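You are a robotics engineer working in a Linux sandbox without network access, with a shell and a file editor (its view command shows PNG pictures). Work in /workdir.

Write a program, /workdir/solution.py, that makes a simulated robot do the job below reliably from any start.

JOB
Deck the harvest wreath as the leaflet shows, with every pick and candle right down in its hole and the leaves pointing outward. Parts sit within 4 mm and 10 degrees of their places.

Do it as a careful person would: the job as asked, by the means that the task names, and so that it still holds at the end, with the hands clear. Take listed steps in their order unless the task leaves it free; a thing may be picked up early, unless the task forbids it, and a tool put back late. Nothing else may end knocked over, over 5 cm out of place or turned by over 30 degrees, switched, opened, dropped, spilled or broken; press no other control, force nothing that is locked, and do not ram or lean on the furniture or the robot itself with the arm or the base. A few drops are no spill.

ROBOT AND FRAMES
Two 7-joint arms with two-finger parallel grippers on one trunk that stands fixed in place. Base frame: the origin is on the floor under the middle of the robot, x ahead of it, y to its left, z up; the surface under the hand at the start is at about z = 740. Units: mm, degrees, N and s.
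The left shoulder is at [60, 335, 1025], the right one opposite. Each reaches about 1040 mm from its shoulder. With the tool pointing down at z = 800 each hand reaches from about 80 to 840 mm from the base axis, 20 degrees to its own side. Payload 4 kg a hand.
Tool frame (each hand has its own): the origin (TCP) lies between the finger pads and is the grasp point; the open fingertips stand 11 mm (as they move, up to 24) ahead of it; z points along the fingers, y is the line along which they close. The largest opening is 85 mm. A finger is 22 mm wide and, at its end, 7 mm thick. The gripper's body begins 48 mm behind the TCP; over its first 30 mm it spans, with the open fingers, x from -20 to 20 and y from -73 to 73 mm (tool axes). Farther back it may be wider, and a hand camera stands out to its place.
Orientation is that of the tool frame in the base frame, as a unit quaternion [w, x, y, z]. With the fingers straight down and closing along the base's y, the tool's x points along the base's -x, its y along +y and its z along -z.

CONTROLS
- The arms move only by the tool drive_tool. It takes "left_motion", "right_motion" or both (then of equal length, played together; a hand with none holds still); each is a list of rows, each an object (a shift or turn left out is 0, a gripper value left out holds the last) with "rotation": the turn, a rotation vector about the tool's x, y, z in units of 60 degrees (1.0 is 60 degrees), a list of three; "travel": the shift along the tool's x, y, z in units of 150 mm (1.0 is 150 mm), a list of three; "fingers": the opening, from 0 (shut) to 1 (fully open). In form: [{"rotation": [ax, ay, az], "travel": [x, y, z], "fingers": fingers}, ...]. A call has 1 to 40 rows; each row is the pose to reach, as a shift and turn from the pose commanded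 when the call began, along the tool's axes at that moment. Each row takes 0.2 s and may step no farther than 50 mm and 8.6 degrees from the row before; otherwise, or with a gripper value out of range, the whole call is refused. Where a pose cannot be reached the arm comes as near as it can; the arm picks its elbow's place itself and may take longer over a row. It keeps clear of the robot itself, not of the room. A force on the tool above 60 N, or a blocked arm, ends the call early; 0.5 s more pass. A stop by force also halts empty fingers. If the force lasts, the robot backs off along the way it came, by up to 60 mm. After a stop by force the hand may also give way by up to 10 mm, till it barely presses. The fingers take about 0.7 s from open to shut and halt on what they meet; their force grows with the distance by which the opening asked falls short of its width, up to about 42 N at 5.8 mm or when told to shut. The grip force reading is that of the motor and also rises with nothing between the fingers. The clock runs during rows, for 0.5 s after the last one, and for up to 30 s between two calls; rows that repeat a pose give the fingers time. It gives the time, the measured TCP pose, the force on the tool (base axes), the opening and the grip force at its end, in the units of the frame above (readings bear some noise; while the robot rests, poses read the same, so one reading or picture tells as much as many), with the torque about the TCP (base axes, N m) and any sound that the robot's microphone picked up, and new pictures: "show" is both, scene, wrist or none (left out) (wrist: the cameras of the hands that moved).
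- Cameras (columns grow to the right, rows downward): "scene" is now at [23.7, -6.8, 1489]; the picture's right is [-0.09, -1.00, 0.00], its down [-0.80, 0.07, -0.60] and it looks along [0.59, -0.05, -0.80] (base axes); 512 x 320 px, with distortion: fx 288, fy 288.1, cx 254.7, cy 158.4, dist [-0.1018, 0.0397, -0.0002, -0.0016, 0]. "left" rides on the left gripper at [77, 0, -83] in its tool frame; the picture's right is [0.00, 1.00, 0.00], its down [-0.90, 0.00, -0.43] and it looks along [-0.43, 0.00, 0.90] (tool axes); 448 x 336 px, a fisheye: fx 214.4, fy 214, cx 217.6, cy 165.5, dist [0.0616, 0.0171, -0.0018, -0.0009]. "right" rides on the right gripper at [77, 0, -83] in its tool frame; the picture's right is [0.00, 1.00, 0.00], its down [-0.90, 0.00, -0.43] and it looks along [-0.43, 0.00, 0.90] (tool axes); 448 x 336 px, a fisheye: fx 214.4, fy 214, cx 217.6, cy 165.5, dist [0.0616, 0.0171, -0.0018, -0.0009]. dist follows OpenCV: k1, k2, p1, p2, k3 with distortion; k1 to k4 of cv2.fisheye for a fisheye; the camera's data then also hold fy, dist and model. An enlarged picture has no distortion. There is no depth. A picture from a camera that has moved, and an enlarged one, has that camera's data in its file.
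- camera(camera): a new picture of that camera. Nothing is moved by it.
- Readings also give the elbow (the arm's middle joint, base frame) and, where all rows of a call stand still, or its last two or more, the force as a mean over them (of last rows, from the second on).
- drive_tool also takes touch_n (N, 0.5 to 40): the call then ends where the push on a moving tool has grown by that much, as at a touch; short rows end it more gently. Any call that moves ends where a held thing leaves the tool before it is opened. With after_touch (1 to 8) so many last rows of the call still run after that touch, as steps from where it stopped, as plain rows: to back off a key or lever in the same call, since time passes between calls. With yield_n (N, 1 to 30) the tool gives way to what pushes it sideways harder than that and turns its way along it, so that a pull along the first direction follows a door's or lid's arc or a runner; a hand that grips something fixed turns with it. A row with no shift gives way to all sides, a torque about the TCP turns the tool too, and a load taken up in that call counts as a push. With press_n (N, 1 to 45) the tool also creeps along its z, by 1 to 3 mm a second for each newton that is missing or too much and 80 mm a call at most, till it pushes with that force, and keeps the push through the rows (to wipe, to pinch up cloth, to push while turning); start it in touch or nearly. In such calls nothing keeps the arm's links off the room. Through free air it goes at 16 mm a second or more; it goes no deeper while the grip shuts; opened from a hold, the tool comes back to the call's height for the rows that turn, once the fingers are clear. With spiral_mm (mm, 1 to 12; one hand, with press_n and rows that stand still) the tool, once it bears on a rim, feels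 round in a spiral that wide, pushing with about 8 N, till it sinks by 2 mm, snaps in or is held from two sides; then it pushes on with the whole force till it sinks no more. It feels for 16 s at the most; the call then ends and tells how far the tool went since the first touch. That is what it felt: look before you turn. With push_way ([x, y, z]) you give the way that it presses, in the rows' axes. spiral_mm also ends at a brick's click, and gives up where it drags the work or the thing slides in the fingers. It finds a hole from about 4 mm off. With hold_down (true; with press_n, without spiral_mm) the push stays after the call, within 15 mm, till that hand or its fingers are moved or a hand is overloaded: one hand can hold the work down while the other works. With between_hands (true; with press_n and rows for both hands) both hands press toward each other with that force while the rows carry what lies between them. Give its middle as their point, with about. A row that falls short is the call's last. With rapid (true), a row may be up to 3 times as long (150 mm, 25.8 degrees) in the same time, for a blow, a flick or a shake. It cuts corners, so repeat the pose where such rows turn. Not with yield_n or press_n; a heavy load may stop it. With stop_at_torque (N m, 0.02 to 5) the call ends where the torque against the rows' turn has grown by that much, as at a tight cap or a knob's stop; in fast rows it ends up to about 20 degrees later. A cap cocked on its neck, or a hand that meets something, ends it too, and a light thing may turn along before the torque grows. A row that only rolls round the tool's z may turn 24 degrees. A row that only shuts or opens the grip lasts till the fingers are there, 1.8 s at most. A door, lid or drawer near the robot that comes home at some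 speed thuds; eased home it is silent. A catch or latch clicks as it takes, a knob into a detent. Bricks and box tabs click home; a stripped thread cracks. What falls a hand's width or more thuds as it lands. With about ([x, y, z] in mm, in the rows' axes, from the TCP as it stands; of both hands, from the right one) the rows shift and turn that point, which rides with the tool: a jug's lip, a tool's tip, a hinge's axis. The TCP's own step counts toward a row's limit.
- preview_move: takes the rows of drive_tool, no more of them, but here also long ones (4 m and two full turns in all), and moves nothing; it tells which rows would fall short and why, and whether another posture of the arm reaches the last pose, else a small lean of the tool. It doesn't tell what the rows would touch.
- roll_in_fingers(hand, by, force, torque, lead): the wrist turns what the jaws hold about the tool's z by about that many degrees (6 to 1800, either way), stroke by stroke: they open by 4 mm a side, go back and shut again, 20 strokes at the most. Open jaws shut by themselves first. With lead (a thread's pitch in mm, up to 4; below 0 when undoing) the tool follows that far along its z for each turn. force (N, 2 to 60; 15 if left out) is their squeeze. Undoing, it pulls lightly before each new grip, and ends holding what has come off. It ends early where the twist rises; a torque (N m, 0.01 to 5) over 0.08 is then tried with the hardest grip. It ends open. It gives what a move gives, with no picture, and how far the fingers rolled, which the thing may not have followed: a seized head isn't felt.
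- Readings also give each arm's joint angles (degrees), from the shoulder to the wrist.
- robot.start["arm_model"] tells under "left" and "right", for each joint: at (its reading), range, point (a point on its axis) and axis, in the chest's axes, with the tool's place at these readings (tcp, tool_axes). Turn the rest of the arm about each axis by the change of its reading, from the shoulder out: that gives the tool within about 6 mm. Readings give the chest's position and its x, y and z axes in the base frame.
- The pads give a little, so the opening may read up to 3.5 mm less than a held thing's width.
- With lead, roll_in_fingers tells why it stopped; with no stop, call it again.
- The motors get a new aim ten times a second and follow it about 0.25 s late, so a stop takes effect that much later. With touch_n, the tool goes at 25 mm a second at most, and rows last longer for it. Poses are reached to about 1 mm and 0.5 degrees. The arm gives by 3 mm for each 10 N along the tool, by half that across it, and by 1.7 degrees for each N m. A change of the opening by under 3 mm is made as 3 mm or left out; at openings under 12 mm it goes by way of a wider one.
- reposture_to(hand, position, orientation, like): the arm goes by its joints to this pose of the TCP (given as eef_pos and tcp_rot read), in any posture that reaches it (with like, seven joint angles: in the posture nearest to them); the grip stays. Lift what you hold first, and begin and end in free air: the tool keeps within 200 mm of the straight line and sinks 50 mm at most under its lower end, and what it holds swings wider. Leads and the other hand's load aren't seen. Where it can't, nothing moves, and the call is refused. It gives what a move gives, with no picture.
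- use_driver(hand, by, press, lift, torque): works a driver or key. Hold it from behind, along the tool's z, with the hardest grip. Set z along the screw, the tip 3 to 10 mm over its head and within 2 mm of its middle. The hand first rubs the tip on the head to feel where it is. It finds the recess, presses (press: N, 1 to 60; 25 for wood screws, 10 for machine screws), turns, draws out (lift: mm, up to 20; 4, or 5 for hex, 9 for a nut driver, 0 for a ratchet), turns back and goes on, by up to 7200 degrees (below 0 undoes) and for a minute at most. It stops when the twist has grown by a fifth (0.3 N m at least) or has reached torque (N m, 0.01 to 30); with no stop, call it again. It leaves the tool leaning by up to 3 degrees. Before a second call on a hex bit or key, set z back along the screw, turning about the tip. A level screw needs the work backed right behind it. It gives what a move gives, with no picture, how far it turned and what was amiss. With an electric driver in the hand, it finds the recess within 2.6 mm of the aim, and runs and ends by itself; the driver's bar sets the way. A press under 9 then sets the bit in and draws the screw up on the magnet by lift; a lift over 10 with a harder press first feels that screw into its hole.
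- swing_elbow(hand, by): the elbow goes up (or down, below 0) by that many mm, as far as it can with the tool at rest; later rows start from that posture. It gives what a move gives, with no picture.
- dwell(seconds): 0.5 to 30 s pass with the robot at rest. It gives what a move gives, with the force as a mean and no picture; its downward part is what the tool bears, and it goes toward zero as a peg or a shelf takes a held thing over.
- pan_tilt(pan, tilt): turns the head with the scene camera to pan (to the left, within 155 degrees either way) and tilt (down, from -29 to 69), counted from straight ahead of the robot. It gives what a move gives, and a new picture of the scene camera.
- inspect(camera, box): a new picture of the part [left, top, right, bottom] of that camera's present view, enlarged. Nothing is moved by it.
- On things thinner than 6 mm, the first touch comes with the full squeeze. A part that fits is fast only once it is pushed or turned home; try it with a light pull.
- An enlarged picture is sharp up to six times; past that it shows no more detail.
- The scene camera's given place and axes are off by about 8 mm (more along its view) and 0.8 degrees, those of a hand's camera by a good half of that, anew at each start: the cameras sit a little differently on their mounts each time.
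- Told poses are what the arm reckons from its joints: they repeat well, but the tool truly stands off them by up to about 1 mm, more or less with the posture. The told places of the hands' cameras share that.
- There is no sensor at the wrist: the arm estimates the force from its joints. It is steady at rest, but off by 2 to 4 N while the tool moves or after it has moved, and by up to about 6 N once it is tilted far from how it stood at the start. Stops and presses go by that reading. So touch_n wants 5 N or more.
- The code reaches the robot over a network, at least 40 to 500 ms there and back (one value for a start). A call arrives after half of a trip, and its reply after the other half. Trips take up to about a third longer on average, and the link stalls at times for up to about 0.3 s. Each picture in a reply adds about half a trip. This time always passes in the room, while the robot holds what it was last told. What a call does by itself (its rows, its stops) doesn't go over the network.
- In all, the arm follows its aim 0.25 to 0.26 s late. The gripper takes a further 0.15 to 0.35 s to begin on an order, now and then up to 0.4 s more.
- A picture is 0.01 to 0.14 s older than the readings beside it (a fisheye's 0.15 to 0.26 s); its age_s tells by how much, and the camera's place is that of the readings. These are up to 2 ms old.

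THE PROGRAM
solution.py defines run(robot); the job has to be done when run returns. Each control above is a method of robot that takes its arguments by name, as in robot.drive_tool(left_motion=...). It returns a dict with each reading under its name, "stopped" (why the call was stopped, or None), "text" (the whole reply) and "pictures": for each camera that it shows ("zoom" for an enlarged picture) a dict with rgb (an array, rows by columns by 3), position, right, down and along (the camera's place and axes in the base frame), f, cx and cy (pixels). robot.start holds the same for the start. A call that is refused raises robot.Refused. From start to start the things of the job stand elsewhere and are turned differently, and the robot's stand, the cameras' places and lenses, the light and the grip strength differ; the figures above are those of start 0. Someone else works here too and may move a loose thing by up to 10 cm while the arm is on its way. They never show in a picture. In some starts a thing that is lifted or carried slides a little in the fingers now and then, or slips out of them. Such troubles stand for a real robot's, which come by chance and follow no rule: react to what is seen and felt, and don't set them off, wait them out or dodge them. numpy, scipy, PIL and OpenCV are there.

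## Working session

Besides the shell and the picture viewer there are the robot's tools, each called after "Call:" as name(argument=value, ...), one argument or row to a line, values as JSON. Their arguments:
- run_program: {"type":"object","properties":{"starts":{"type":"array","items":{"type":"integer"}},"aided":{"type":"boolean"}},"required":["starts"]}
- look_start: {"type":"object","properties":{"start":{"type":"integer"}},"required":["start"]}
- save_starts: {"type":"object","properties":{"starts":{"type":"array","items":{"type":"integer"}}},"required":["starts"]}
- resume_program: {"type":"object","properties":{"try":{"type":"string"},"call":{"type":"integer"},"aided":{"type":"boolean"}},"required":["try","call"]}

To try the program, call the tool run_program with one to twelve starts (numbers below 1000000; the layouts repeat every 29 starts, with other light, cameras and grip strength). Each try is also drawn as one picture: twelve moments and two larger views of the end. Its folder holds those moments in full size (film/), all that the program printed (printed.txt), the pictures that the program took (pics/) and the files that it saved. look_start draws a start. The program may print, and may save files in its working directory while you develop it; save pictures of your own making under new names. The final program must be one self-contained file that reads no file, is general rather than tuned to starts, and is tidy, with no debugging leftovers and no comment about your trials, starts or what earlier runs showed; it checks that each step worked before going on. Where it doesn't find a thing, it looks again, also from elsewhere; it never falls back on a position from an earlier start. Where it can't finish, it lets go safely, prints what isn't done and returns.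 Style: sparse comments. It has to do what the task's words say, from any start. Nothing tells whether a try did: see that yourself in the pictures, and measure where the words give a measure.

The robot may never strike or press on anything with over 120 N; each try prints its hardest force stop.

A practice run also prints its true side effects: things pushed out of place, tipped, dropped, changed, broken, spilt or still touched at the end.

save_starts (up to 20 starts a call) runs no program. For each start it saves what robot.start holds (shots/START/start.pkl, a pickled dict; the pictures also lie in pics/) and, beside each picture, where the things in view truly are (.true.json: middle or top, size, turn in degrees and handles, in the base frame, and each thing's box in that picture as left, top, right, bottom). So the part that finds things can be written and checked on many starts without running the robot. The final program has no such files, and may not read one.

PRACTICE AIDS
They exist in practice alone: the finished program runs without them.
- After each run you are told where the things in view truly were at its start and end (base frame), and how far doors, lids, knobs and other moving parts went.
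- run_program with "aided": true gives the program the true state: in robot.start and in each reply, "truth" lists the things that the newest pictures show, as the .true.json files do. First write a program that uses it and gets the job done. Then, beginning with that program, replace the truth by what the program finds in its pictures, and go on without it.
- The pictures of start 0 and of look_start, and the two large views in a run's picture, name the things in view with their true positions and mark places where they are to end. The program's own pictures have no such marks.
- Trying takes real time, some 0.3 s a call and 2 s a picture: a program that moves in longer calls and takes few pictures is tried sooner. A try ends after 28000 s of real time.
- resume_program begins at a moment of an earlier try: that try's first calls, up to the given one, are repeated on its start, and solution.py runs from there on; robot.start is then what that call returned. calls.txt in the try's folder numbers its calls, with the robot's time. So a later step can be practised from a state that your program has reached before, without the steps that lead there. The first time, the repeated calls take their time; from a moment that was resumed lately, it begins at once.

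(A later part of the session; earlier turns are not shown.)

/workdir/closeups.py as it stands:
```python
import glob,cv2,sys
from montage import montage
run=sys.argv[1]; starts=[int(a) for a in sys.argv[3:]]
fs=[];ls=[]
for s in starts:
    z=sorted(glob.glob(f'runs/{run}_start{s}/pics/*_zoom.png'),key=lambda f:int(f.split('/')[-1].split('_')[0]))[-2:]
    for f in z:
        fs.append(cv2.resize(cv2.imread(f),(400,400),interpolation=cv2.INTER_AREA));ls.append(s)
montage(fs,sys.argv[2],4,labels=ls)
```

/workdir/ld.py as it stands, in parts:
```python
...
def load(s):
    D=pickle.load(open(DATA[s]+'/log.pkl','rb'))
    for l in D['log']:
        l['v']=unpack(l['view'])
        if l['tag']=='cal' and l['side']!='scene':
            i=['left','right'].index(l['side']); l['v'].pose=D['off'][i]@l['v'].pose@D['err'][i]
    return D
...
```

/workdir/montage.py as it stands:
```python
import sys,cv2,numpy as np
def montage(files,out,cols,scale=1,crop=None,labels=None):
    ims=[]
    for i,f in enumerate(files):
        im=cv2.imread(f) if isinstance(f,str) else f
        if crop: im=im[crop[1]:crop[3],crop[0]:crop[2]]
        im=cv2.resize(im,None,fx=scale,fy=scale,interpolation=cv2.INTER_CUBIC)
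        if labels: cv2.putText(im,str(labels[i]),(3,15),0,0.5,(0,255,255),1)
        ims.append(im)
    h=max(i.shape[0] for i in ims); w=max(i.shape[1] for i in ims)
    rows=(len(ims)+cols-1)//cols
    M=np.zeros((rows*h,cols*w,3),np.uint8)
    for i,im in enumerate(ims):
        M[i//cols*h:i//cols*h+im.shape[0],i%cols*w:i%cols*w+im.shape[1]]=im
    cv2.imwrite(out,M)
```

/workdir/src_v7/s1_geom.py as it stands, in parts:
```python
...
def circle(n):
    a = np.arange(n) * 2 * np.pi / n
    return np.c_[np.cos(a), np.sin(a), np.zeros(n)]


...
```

View /workdir/runs/042_start1052/film.png

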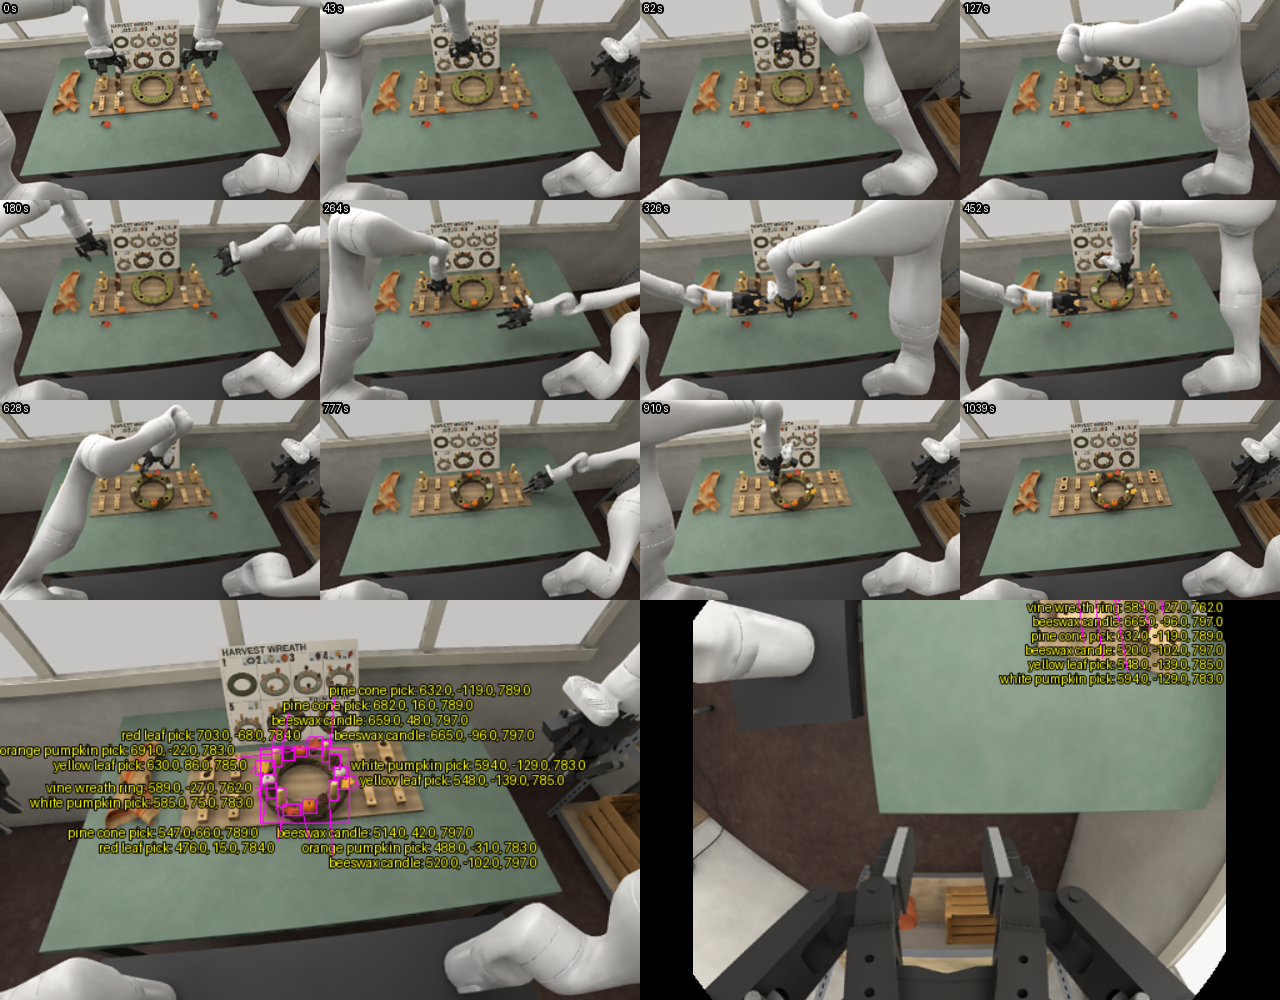

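```bash
cd /workdir && python closeups.py 042 v/c.png 1052 1053 1054 1055 1056 1057 && python closeups.py 042 v/c2.png 1058 1059 1060 1061 1062 1063; ls src; head -40 runs/042_start1052/calls.txt; ls runs/042_start1052/pics | head -30
```

```text
s1_geom.py
s2_ring.py
s3_parts.py
s4_arm.py
s5_plan.py
s6_setup.py
s7_job.py
1 1.6 s drive_tool
2 3.1 s drive_tool
3 3.2 s inspect
4 5.8 s drive_tool
5 6.8 s dwell
6 6.9 s inspect
7 11.2 s drive_tool
8 14.9 s drive_tool
9 16.0 s dwell
10 16.1 s inspect
11 20.3 s drive_tool
12 24.1 s drive_tool
13 25.2 s dwell
14 25.2 s inspect
15 29.1 s drive_tool
16 33.1 s reposture_to
17 34.1 s dwell
18 34.2 s inspect
19 37.3 s drive_tool
20 38.4 s dwell
21 38.5 s inspect
22 42.8 s drive_tool
23 46.8 s drive_tool
24 49.4 s reposture_to
25 50.5 s dwell
26 50.5 s inspect
27 54.1 s drive_tool
28 55.2 s dwell
29 55.2 s inspect
30 59.8 s drive_tool
31 60.8 s dwell
32 60.9 s inspect
33 65.2 s drive_tool
34 66.3 s dwell
35 66.4 s inspect
36 70.0 s drive_tool
37 73.0 s drive_tool
38 76.8 s drive_tool
39 77.9 s dwell
40 77.9 s inspect
000_left.json
000_left.png
000_right.json
000_right.png
000_scene.json
000_scene.png
003_zoom.json
003_zoom.png
007_zoom.json
007_zoom.png
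012_zoom.json
012_zoom.png
017_zoom.json
017_zoom.png
022_zoom.json
022_zoom.png
026_zoom.json
026_zoom.png
033_zoom.json
033_zoom.png
037_zoom.json
037_zoom.png
041_zoom.json
041_zoom.png
045_zoom.json
045_zoom.png
051_zoom.json
051_zoom.png
055_zoom.json
055_zoom.png
```

View /workdir/v/c.png

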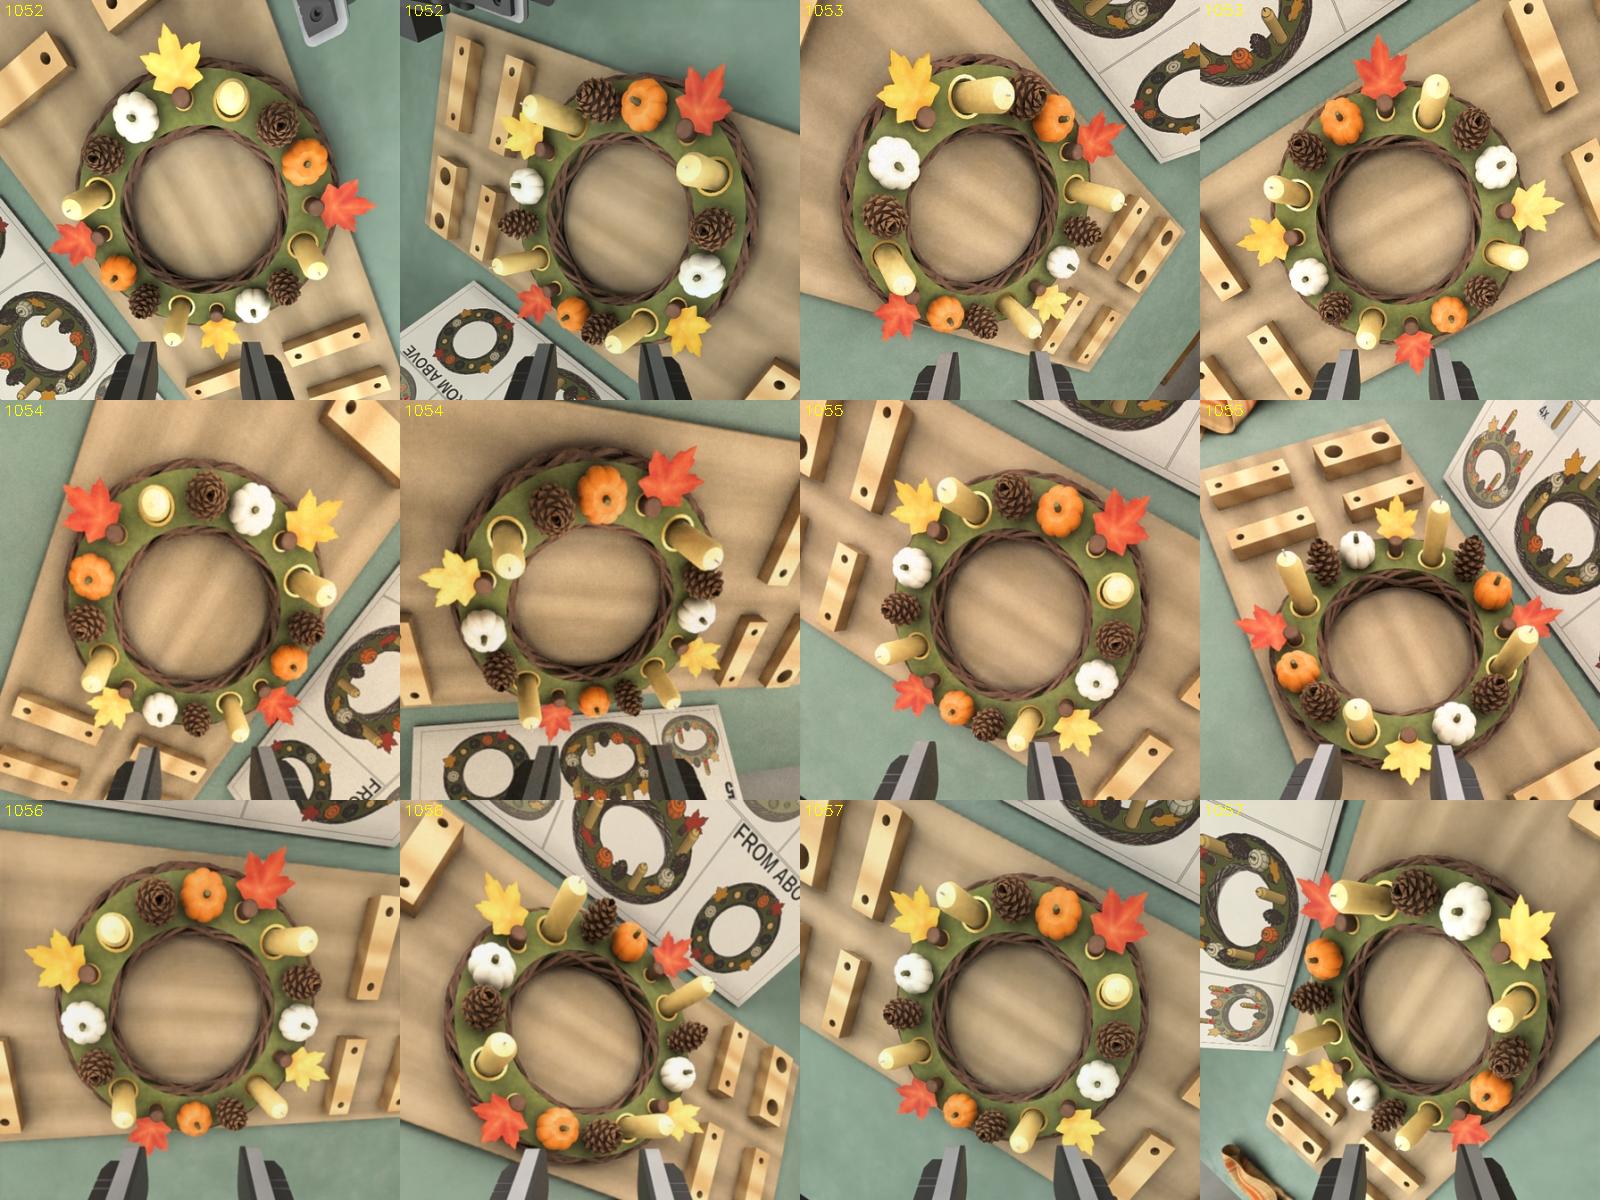

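View /workdir/v/c2.png

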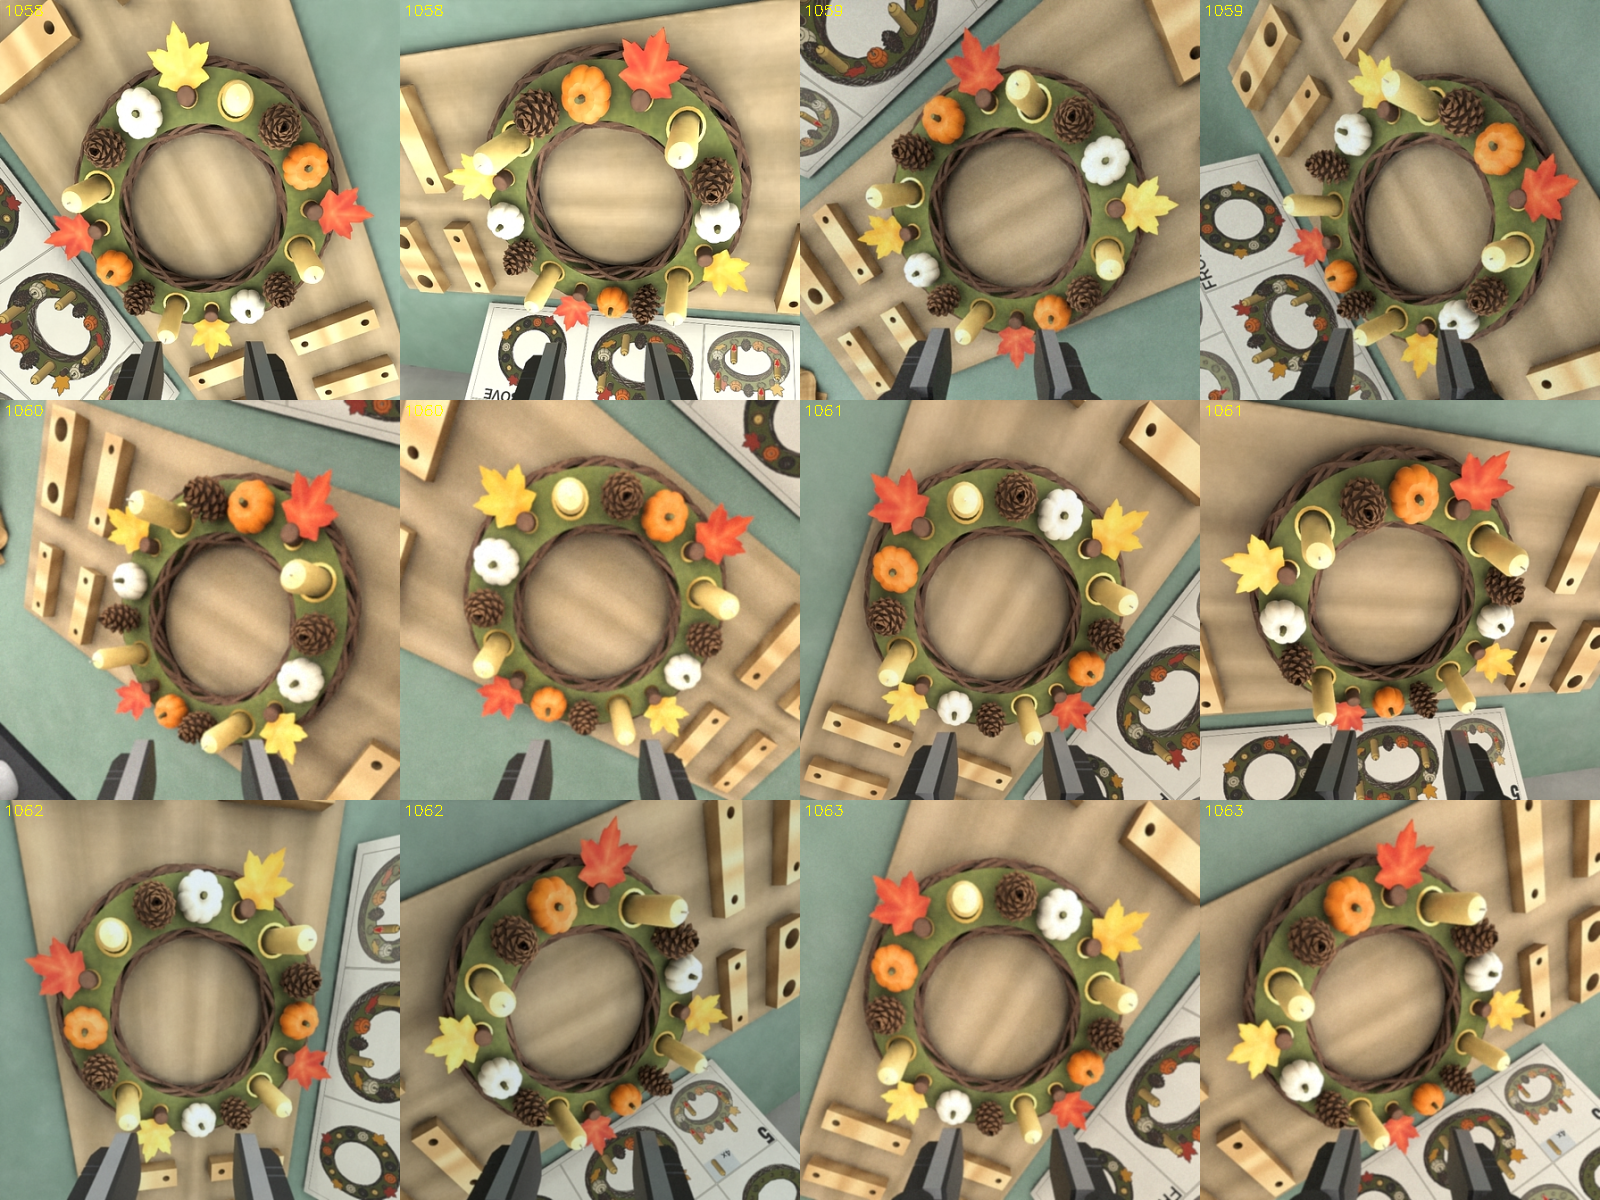

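```bash
cd /workdir && python - <<'E'
import glob,cv2,json,numpy as np
from montage import montage
z=sorted(glob.glob('runs/042_start1052/pics/*_zoom.png'),key=lambda f:int(f.split('/')[-1].split('_')[0]))[:20]
fs=[];ls=[]
for f in z:
    d=json.load(open(f[:-4]+'.json'))
    if not fs: print(d.keys())
    im=cv2.imread(f)
    P,r,dn,a=[np.array(d[k]) for k in('position','right','down','along')]
    for c,col in(((619,-32),(255,0,255)),((589,-27),(255,255,0))):
        t=np.linspace(0,2*np.pi,60)
        X=np.c_[c[0]+102*np.cos(t),c[1]+102*np.sin(t),np.full(60,772)]-P
        u=np.c_[d['cx']+d['f']*(X@r)/(X@a),d['cy']+d['f']*(X@dn)/(X@a)]
        cv2.polylines(im,[u.astype(np.int32)],False,col,1)
    fs.append(cv2.resize(im,(300,300),interpolation=cv2.INTER_AREA));ls.append(f.split('/')[-1][:3]+' z=%d'%P[2])
montage(fs,'v/r.png',5,labels=ls)
E
grep -n inspect runs/042_start1052/calls.txt | head -20
```

```text
dict_keys(['position', 'right', 'down', 'along', 'f', 'cx', 'cy', 'age_s'])
3:3 3.2 s inspect
6:6 6.9 s inspect
10:10 16.1 s inspect
14:14 25.2 s inspect
18:18 34.2 s inspect
21:21 38.5 s inspect
26:26 50.5 s inspect
29:29 55.2 s inspect
32:32 60.9 s inspect
35:35 66.4 s inspect
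40:40 77.9 s inspect
43:43 83.2 s inspect
47:47 93.9 s inspect
53:53 107.4 s inspect
56:56 112.1 s inspect
59:59 117.7 s inspect
63:63 127.7 s inspect
66:66 132.7 s inspect
69:69 137.5 s inspect
72:72 141.9 s inspect
```

View /workdir/v/r.png

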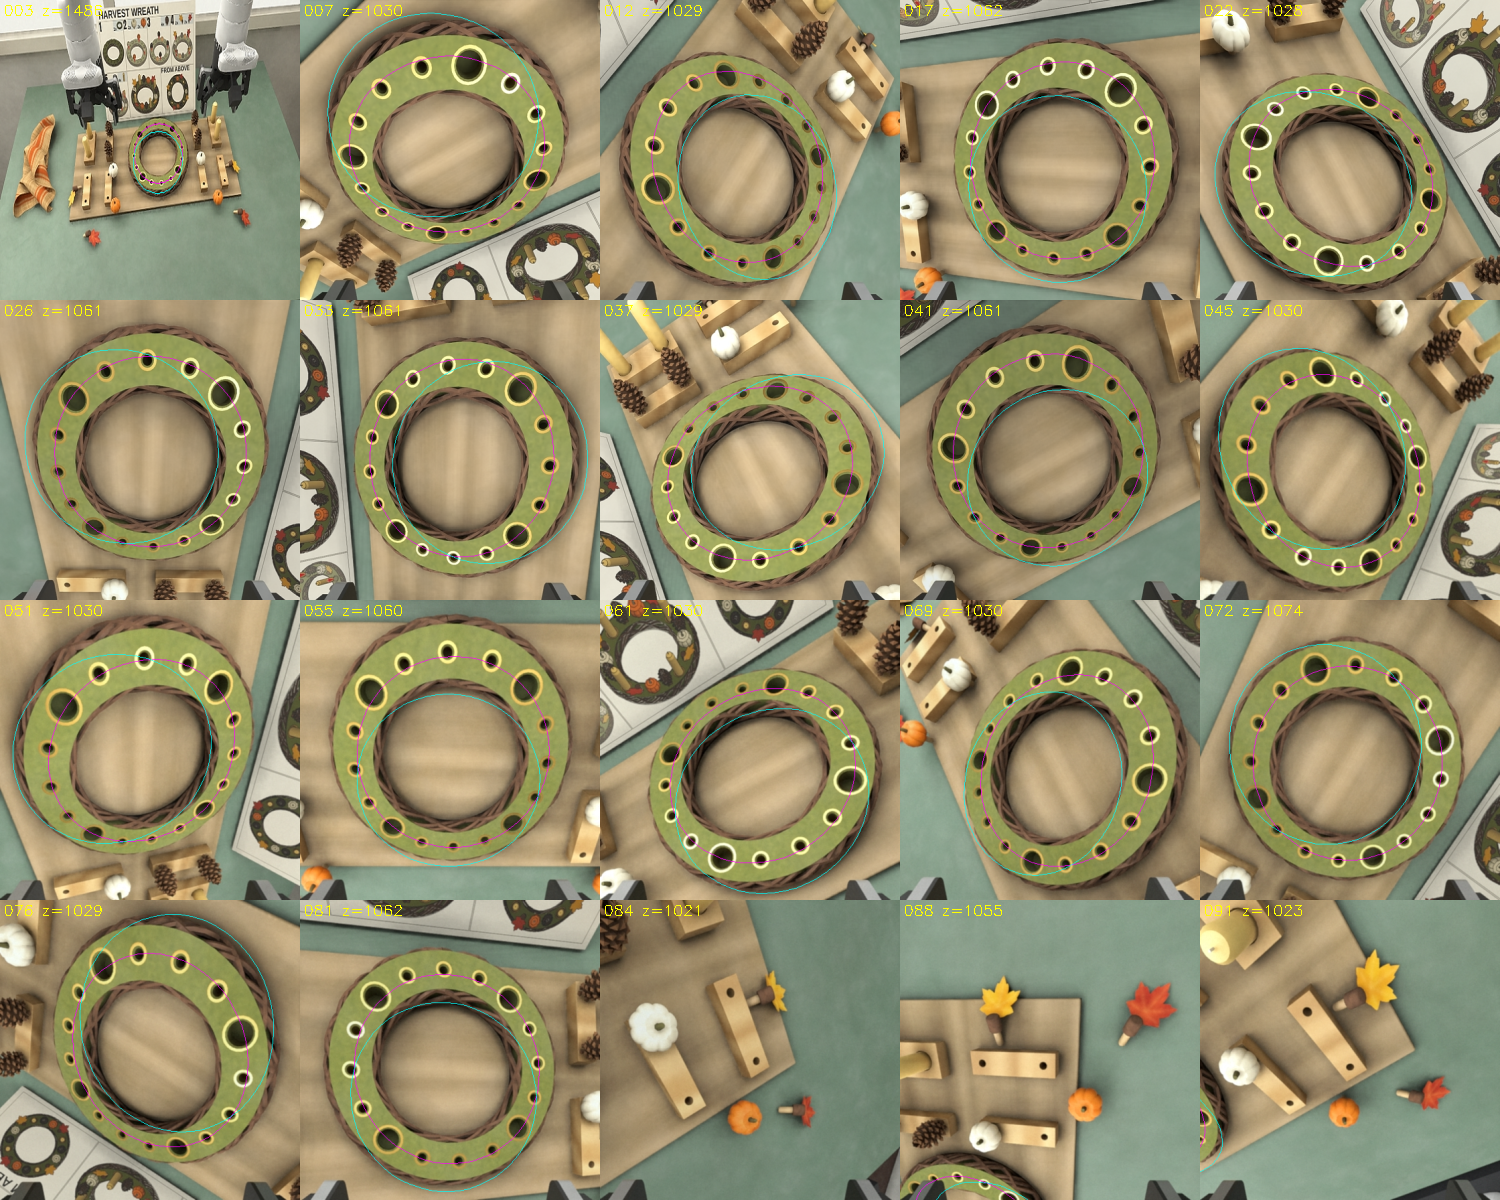

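Call:
run_program(
  starts=[1064,1065,1066,1067,1068],
)

```text
start 1064: the program ran to its end; ended at 968 s after 532 calls; force stops 0; side effects: none; picture: runs/043_start1064/film.png
truly, at the start (base frame, mm): vine wreath ring middle [702.0, -24.0, 762.0], turned -89.0 degrees; beeswax candle middle [738.0, 252.0, 792.0], turned -89.0 degrees; red leaf pick middle [569.0, 233.0, 754.0], turned 173.0 degrees; orange pumpkin pick middle [561.0, 133.0, 762.0], turned -66.0 degrees; pine cone pick middle [735.0, 167.0, 783.0], turned -89.0 degrees; beeswax candle middle [803.0, 253.0, 792.0], turned -89.0 degrees; yellow leaf pick middle [663.0, 268.0, 779.0], turned 1.0 degrees; white pumpkin pick middle [665.0, 166.0, 777.0], turned -89.0 degrees; pine cone pick middle [804.0, 168.0, 783.0], turned -89.0 degrees; beeswax candle middle [747.0, -298.0, 792.0], turned -89.0 degrees; red leaf pick middle [585.0, -359.0, 749.0], turned -86.0 degrees; orange pumpkin pick middle [541.0, -276.0, 766.0], turned 168.0 degrees; pine cone pick middle [740.0, -213.0, 783.0], turned -89.0 degrees; beeswax candle middle [812.0, -297.0, 792.0], turned -89.0 degrees; yellow leaf pick middle [672.0, -317.0, 779.0], turned -179.0 degrees; white pumpkin pick middle [676.0, -188.0, 775.0], turned -98.0 degrees
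truly, at the end (base frame, mm): vine wreath ring middle [703.0, -24.0, 762.0], turned -89.0 degrees; beeswax candle middle [773.0, 49.0, 797.0], turned -93.0 degrees; red leaf pick middle [590.0, 20.0, 784.0], turned 69.0 degrees; orange pumpkin pick middle [805.0, -22.0, 783.0], turned -32.0 degrees; pine cone pick middle [662.0, 70.0, 789.0], turned -34.0 degrees; beeswax candle middle [629.0, 47.0, 797.0], turned -50.0 degrees; yellow leaf pick middle [658.0, -136.0, 784.0], turned 159.0 degrees; white pumpkin pick middle [701.0, 78.0, 783.0], turned -144.0 degrees; pine cone pick middle [796.0, 17.0, 789.0], turned -135.0 degrees; beeswax candle middle [776.0, -94.0, 797.0], turned -52.0 degrees; red leaf pick middle [815.0, -69.0, 784.0], turned -113.0 degrees; orange pumpkin pick middle [600.0, -26.0, 783.0], turned 86.0 degrees; pine cone pick middle [609.0, -64.0, 789.0], turned -25.0 degrees; beeswax candle middle [631.0, -97.0, 797.0], turned -4.0 degrees; yellow leaf pick middle [748.0, 88.0, 784.0], turned -24.0 degrees; white pumpkin pick middle [705.0, -126.0, 783.0], turned -174.0 degrees
The wreath is decked.

start 1065: the program ran to its end; ended at 1094 s after 621 calls; force stops 0; side effects: none; picture: runs/043_start1065/film.png
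truly, at the start (base frame, mm): vine wreath ring middle [705.0, -15.0, 762.0], turned -90.0 degrees; beeswax candle middle [745.0, 260.0, 792.0], turned -90.0 degrees; red leaf pick middle [575.0, 246.0, 760.0], turned -65.0 degrees; orange pumpkin pick middle [524.0, 168.0, 766.0], turned 136.0 degrees; pine cone pick middle [740.0, 175.0, 783.0], turned -90.0 degrees; beeswax candle middle [810.0, 260.0, 792.0], turned -90.0 degrees; yellow leaf pick middle [661.0, 281.0, 763.0], turned 124.0 degrees; white pumpkin pick middle [670.0, 175.0, 777.0], turned -90.0 degrees; pine cone pick middle [810.0, 175.0, 783.0], turned -90.0 degrees; beeswax candle middle [745.0, -290.0, 792.0], turned -90.0 degrees; red leaf pick middle [635.0, -298.0, 763.0], turned -42.0 degrees; orange pumpkin pick middle [550.0, -225.0, 766.0], turned 163.0 degrees; pine cone pick middle [740.0, -205.0, 783.0], turned -90.0 degrees; beeswax candle middle [810.0, -290.0, 792.0], turned -90.0 degrees; yellow leaf pick middle [653.0, -385.0, 745.0], turned 64.0 degrees; white pumpkin pick middle [670.0, -205.0, 777.0], turned -90.0 degrees
truly, at the end (base frame, mm): vine wreath ring middle [705.0, -15.0, 762.0], turned -90.0 degrees; beeswax candle middle [633.0, 58.0, 797.0], turned -104.0 degrees; red leaf pick middle [594.0, 30.0, 785.0], turned 71.0 degrees; orange pumpkin pick middle [603.0, -15.0, 783.0], turned -123.0 degrees; pine cone pick middle [666.0, 80.0, 789.0], turned -39.0 degrees; beeswax candle middle [778.0, 57.0, 797.0], turned -95.0 degrees; yellow leaf pick middle [659.0, -126.0, 784.0], turned 157.0 degrees; white pumpkin pick middle [704.0, 88.0, 783.0], turned 175.0 degrees; pine cone pick middle [799.0, 24.0, 789.0], turned -125.0 degrees; beeswax candle middle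 [633.0, -87.0, 797.0], turned -103.0 degrees; red leaf pick middle [817.0, -61.0, 784.0], turned -112.0 degrees; orange pumpkin pick middle [807.0, -14.0, 783.0], turned 44.0 degrees; pine cone pick middle [744.0, -109.0, 789.0], turned -83.0 degrees; beeswax candle middle [778.0, -87.0, 797.0], turned -69.0 degrees; yellow leaf pick middle [750.0, 96.0, 785.0], turned -22.0 degrees; white pumpkin pick middle [706.0, -117.0, 783.0], turned -75.0 degrees
Trying again, as the yellow leaf slipped.
Trying again, as the yellow leaf slipped.
The wreath is decked.

start 1066: the program ran to its end; ended at 1448 s after 773 calls; force stops 0; side effects: none; picture: runs/043_start1066/film.png
truly, at the start (base frame, mm): vine wreath ring middle [605.0, -115.0, 762.0], turned -90.0 degrees; beeswax candle middle [645.0, 160.0, 792.0], turned -90.0 degrees; red leaf pick middle [457.0, 169.0, 749.0], turned -29.0 degrees; orange pumpkin pick middle [467.0, 59.0, 765.0], turned 167.0 degrees; pine cone pick middle [640.0, 75.0, 783.0], turned -90.0 degrees; beeswax candle middle [710.0, 160.0, 792.0], turned -90.0 degrees; yellow leaf pick middle [560.0, 144.0, 763.0], turned 73.0 degrees; white pumpkin pick middle [570.0, 75.0, 777.0], turned -90.0 degrees; pine cone pick middle [710.0, 75.0, 783.0], turned -90.0 degrees; beeswax candle middle [645.0, -390.0, 792.0], turned -90.0 degrees; red leaf pick middle [441.0, -422.0, 755.0], turned -144.0 degrees; orange pumpkin pick middle [416.0, -230.0, 766.0], turned -72.0 degrees; pine cone pick middle [640.0, -305.0, 783.0], turned -90.0 degrees; beeswax candle middle [710.0, -390.0, 792.0], turned -90.0 degrees; yellow leaf pick middle [552.0, -443.0, 750.0], turned -167.0 degrees; white pumpkin pick middle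 [570.0, -305.0, 777.0], turned -90.0 degrees
truly, at the end (base frame, mm): vine wreath ring middle [605.0, -115.0, 762.0], turned -90.0 degrees; beeswax candle middle [533.0, -43.0, 797.0], turned 163.0 degrees; red leaf pick middle [493.0, -69.0, 784.0], turned 70.0 degrees; orange pumpkin pick middle [503.0, -115.0, 783.0], turned 118.0 degrees; pine cone pick middle [511.0, -154.0, 789.0], turned -71.0 degrees; beeswax candle middle [677.0, -43.0, 797.0], turned -112.0 degrees; yellow leaf pick middle [559.0, -226.0, 785.0], turned 158.0 degrees; white pumpkin pick middle [605.0, -13.0, 783.0], turned -158.0 degrees; pine cone pick middle [699.0, -76.0, 789.0], turned -157.0 degrees; beeswax candle middle [533.0, -186.0, 797.0], turned -17.0 degrees; red leaf pick middle [717.0, -161.0, 784.0], turned -112.0 degrees; orange pumpkin pick middle [707.0, -114.0, 783.0], turned -61.0 degrees; pine cone pick middle [566.0, -20.0, 789.0], turned 21.0 degrees; beeswax candle middle [678.0, -187.0, 797.0], turned -101.0 degrees; yellow leaf pick middle [652.0, -3.0, 784.0], turned -23.0 degrees; white pumpkin pick middle [606.0, -217.0, 783.0], turned -140.0 degrees
Trying again, as the yellow leaf slipped.
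Trying again, as the right arm did not get to its place.
Trying again, as the right arm did not get to its place.
Trying again, as the left arm did not get to its place.
Trying again, as the left arm did not get to its place.
Trying again, as the right arm did not get to its place.
The wreath is decked.

start 1067: the program ran to its end; ended at 1270 s after 587 calls; force stops 0; side effects: none; picture: runs/043_start1067/film.png
truly, at the start (base frame, mm): vine wreath ring middle [672.0, -32.0, 762.0], turned 179.0 degrees; beeswax candle middle [695.0, 260.0, 792.0], turned -90.0 degrees; red leaf pick middle [456.0, 290.0, 745.0], turned 36.0 degrees; orange pumpkin pick middle [560.0, 194.0, 777.0], turned 173.0 degrees; pine cone pick middle [690.0, 175.0, 783.0], turned -90.0 degrees; beeswax candle middle [760.0, 260.0, 792.0], turned -90.0 degrees; yellow leaf pick middle [620.0, 278.0, 779.0], turned 0.0 degrees; white pumpkin pick middle [620.0, 175.0, 777.0], turned -90.0 degrees; pine cone pick middle [760.0, 175.0, 783.0], turned -90.0 degrees; beeswax candle middle [695.0, -290.0, 792.0], turned -90.0 degrees; red leaf pick middle [525.0, -347.0, 749.0], turned 17.0 degrees; orange pumpkin pick middle [521.0, -230.0, 775.0], turned -51.0 degrees; pine cone pick middle [690.0, -205.0, 783.0], turned -90.0 degrees; beeswax candle middle [760.0, -290.0, 792.0], turned -90.0 degrees; yellow leaf pick middle [635.0, -392.0, 745.0], turned -118.0 degrees; white pumpkin pick middle [620.0, -205.0, 777.0], turned -90.0 degrees
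truly, at the end (base frame, mm): vine wreath ring middle [672.0, -32.0, 762.0], turned 179.0 degrees; beeswax candle middle [601.0, 42.0, 797.0], turned -154.0 degrees; red leaf pick middle [782.0, -83.0, 784.0], turned -120.0 degrees; orange pumpkin pick middle [570.0, -30.0, 783.0], turned 123.0 degrees; pine cone pick middle [767.0, 5.0, 789.0], turned -158.0 degrees; beeswax candle middle [746.0, 38.0, 797.0], turned -101.0 degrees; yellow leaf pick middle [720.0, 78.0, 785.0], turned -24.0 degrees; white pumpkin pick middle [674.0, 70.0, 783.0], turned -58.0 degrees; pine cone pick middle [635.0, 64.0, 789.0], turned -34.0 degrees; beeswax candle middle [598.0, -102.0, 797.0], turned -12.0 degrees; red leaf pick middle [561.0, 17.0, 784.0], turned 66.0 degrees; orange pumpkin pick middle [774.0, -34.0, 783.0], turned 21.0 degrees; pine cone pick middle [577.0, -68.0, 789.0], turned -32.0 degrees; beeswax candle middle [743.0, -106.0, 797.0], turned -59.0 degrees; yellow leaf pick middle [624.0, -141.0, 785.0], turned 157.0 degrees; white pumpkin pick middle [670.0, -134.0, 783.0], turned -80.0 degrees
Trying again, as the pine cone slipped.
The wreath is decked.

start 1068: the program ran to its end; ended at 926 s after 499 calls; force stops 0; side effects: none; picture: runs/043_start1068/film.png
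truly, at the start (base frame, mm): vine wreath ring middle [609.0, -67.0, 762.0], turned -92.0 degrees; beeswax candle middle [658.0, 207.0, 792.0], turned -92.0 degrees; red leaf pick middle [478.0, 247.0, 750.0], turned 20.0 degrees; orange pumpkin pick middle [413.0, 120.0, 766.0], turned -64.0 degrees; pine cone pick middle [650.0, 122.0, 783.0], turned -92.0 degrees; beeswax candle middle [723.0, 205.0, 792.0], turned -92.0 degrees; yellow leaf pick middle [583.0, 227.0, 779.0], turned -2.0 degrees; white pumpkin pick middle [580.0, 124.0, 777.0], turned -92.0 degrees; pine cone pick middle [720.0, 120.0, 783.0], turned -92.0 degrees; beeswax candle middle [641.0, -343.0, 792.0], turned -92.0 degrees; red leaf pick middle [459.0, -319.0, 749.0], turned -25.0 degrees; orange pumpkin pick middle [412.0, -189.0, 766.0], turned -171.0 degrees; pine cone pick middle [638.0, -258.0, 783.0], turned -92.0 degrees; beeswax candle middle [706.0, -345.0, 792.0], turned -92.0 degrees; yellow leaf pick middle [524.0, -401.0, 750.0], turned 126.0 degrees; white pumpkin pick middle [568.0, -256.0, 777.0], turned -92.0 degrees
truly, at the end (base frame, mm): vine wreath ring middle [609.0, -67.0, 762.0], turned -92.0 degrees; beeswax candle middle [684.0, 2.0, 797.0], turned -93.0 degrees; red leaf pick middle [719.0, -117.0, 784.0], turned -116.0 degrees; orange pumpkin pick middle [507.0, -64.0, 783.0], turned -152.0 degrees; pine cone pick middle [573.0, 28.0, 789.0], turned 11.0 degrees; beeswax candle middle [539.0, 7.0, 797.0], turned 150.0 degrees; yellow leaf pick middle [660.0, 43.0, 784.0], turned -28.0 degrees; white pumpkin pick middle [612.0, 35.0, 783.0], turned -3.0 degrees; pine cone pick middle [705.0, -31.0, 789.0], turned -137.0 degrees; beeswax candle middle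 [535.0, -136.0, 797.0], turned 136.0 degrees; red leaf pick middle [499.0, -18.0, 785.0], turned 66.0 degrees; orange pumpkin pick middle [711.0, -70.0, 783.0], turned 40.0 degrees; pine cone pick middle [645.0, -163.0, 789.0], turned -117.0 degrees; beeswax candle middle [679.0, -142.0, 797.0], turned -108.0 degrees; yellow leaf pick middle [559.0, -176.0, 785.0], turned 154.0 degrees; white pumpkin pick middle [607.0, -169.0, 783.0], turned -139.0 degrees
The wreath is decked.
```

```bash
cd /workdir && python - <<'E'
import glob,cv2,json,numpy as np
from montage import montage
z=sorted(glob.glob('runs/042_start1052/pics/*_zoom.png'),key=lambda f:int(f.split('/')[-1].split('_')[0]))[20:40]
ts=[l.split() for l in open('runs/042_start1052/calls.txt') if 'inspect' in l][20:40]
fs=[];ls=[]
for f,tt in zip(z,ts):
    d=json.load(open(f[:-4]+'.json'))
    im=cv2.imread(f)
    P,r,dn,a=[np.array(d[k]) for k in('position','right','down','along')]
    for c,col in(((619,-32),(255,0,255)),((589,-27),(255,255,0))):
        t=np.linspace(0,2*np.pi,120)
        X=np.c_[c[0]+102*np.cos(t),c[1]+102*np.sin(t),np.full(120,772)]-P
        X=X[X@a>20]
        u=np.c_[d['cx']+d['f']*(X@r)/(X@a),d['cy']+d['f']*(X@dn)/(X@a)]
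        for p in u: cv2.circle(im,(int(p[0]),int(p[1])),2,col,-1)
    fs.append(cv2.resize(im,(300,300),interpolation=cv2.INTER_AREA));ls.append('call %s %ss'%(tt[0],tt[1]))
montage(fs,'v/r.png',5,labels=ls)
E
sed -n 72,135p runs/042_start1052/calls.txt | awk '{printf "%s:%s:%s ", $1,$2,substr($4,1,5)}'; echo; grep -n "did not get to its place" -B45 -A12 src/s4_arm.py | head -220
```

```text
72:141.9:inspe 73:144.2:drive 74:145.2:dwell 75:145.3:inspe 76:148.4:drive 77:151.3:drive 78:152.4:dwell 79:152.5:inspe 80:155.4:drive 81:156.4:dwell 82:156.5:inspe 83:159.4:drive 84:160.5:dwell 85:160.6:inspe 86:164.8:drive 87:165.9:dwell 88:166.0:inspe 89:170.4:drive 90:171.5:dwell 91:171.6:inspe 92:173.7:drive 93:174.7:dwell 94:174.8:inspe 95:178.8:drive 96:179.9:dwell 97:180.0:inspe 98:184.2:drive 99:185.3:dwell 100:185.4:inspe 101:195.2:drive 102:199.0:drive 103:202.8:drive 104:203.9:dwell 105:203.9:inspe 106:205.4:drive 107:208.0:drive 108:210.2:drive 109:211.5:drive 110:213.6:drive 111:217.0:drive 112:218.1:dwell 113:218.1:inspe 114:222.0:drive 115:224.3:repos 116:225.3:dwell 117:225.4:inspe 118:225.6:inspe 119:230.6:drive 120:234.8:drive 121:235.9:dwell 122:235.9:inspe 123:238.5:drive 124:239.6:dwell 125:239.6:inspe 126:240.0:inspe 127:242.7:drive 128:244.2:drive 129:246.5:drive 130:248.5:drive 131:250.7:drive 132:251.8:dwell 133:251.8:inspe 134:254.1:drive 135:256.4:drive 
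153-    def sweep(self, goal, ends):
154-        """Drives the tool along its way in a straight joint move between two postures, easing in and out."""
155-        misses = np.array([self.tool, goal])[:, :3, 3] - self.chain.forward(ends)[0][:, :3, 3]
156-
157-        def along(s):
158-            shares = np.c_[1 - s, s]
159-            return shift(shares @ misses) @ self.chain.forward(shares @ ends)[0]
160-
161-        s = np.linspace(0, 1, 101)
162-        tools = along(s)
163-        strides = norm(np.diff(tools[:, :3, 3], axis=0), axis=1)
164-        steps = np.maximum(strides / 36, rotation_between(tools[1:], tools[:-1]) / 6.5)
165-        rows = np.r_[0, np.cumsum(np.maximum(steps, np.ptp(ends, axis=0).max() / 800))]
166-        cuts = np.linspace(0, rows[-1], int(rows[-1] / 19) + 2)
167-        for a, b in zip(cuts, cuts[1:]):
168-            n = int(b - a) + 3
169-            speeds = np.minimum(np.minimum(np.arange(1, n + 1), np.arange(n, 0, -1)), 3)
170-            tools = along(np.interp(a + (b - a) * np.cumsum(speeds) / speeds.sum(), rows, s))
171-            if not self.drive(tools):
172-                raise Trouble(f'the {self.side} arm was stopped on its way')
173-            if not self.stands_at(tools[-1]):
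174-                return
175-
176-    def stands_at(self, pose):
177-        return norm(self.tool[:3, 3] - pose[:3, 3]) < 8 and rotation_between(self.tool, pose) < 4
178-
179-    def take_posture(self, pose, posture):
180-        """Goes by the joints where the drive fell short or has left the elbow far from its place."""
181-        arrived, path = self.stands_at(pose), np.linspace(self.joints, posture, 24)
182-        elbows = self.chain.forward(path)[1][:, 3]
183-        if arrived and norm(elbows[0] - elbows[-1]) < 130:
184-            return
185-        if min(self.clearance(path).min(), self.gap_to_other(path).min()) < (20 if arrived else 5):
186-            if not arrived:
187-                raise Trouble(f'the {self.side} arm fell short')
188-            return self.lift_elbow(elbows[-1, 2] - elbows[0, 2])
189-        dbg('  reposture', self.side, arrived, self.joints.round(), posture.round(), quiet=arrived)
190-        told = inv(self.correction(posture) @ self.bias) @ pose
191-        x, y, z, w = Rotation.from_matrix(told[:3, :3]).as_quat().tolist()
192-        try:
193-            stopped = self.call(self.robot.reposture_to, hand=self.side, position=told[:3, 3].tolist(),
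194-                                orientation=[w, x, y, z], like=posture.tolist())['stopped']
195-        except Refusal:
196-            stopped = not arrived
197-        if stopped:
198:            raise Trouble(f'the {self.side} arm did not get to its place')
199-
200-    def lift_elbow(self, height):
201-        if height > 20:
202-            dbg('  elbow', self.side, height, self.joints.round())
203-            self.call(self.robot.swing_elbow, hand=self.side, by=float(height))
204-
205-    def rise(self):
206-        """Lifts the elbow, and the hand too if nothing is in its way."""
207-        heights = np.linspace(0, np.clip(self.home[2, 3] - self.tool[2, 3], 0, 180), 16)
208-        tools = np.array([self.raised(self.tool, height) for height in heights])
209-        Q = self.chain.solve(tools)[0]
210-        rooms = np.array([self.clearance(Q, tools), self.gap_to_other(Q)])
```

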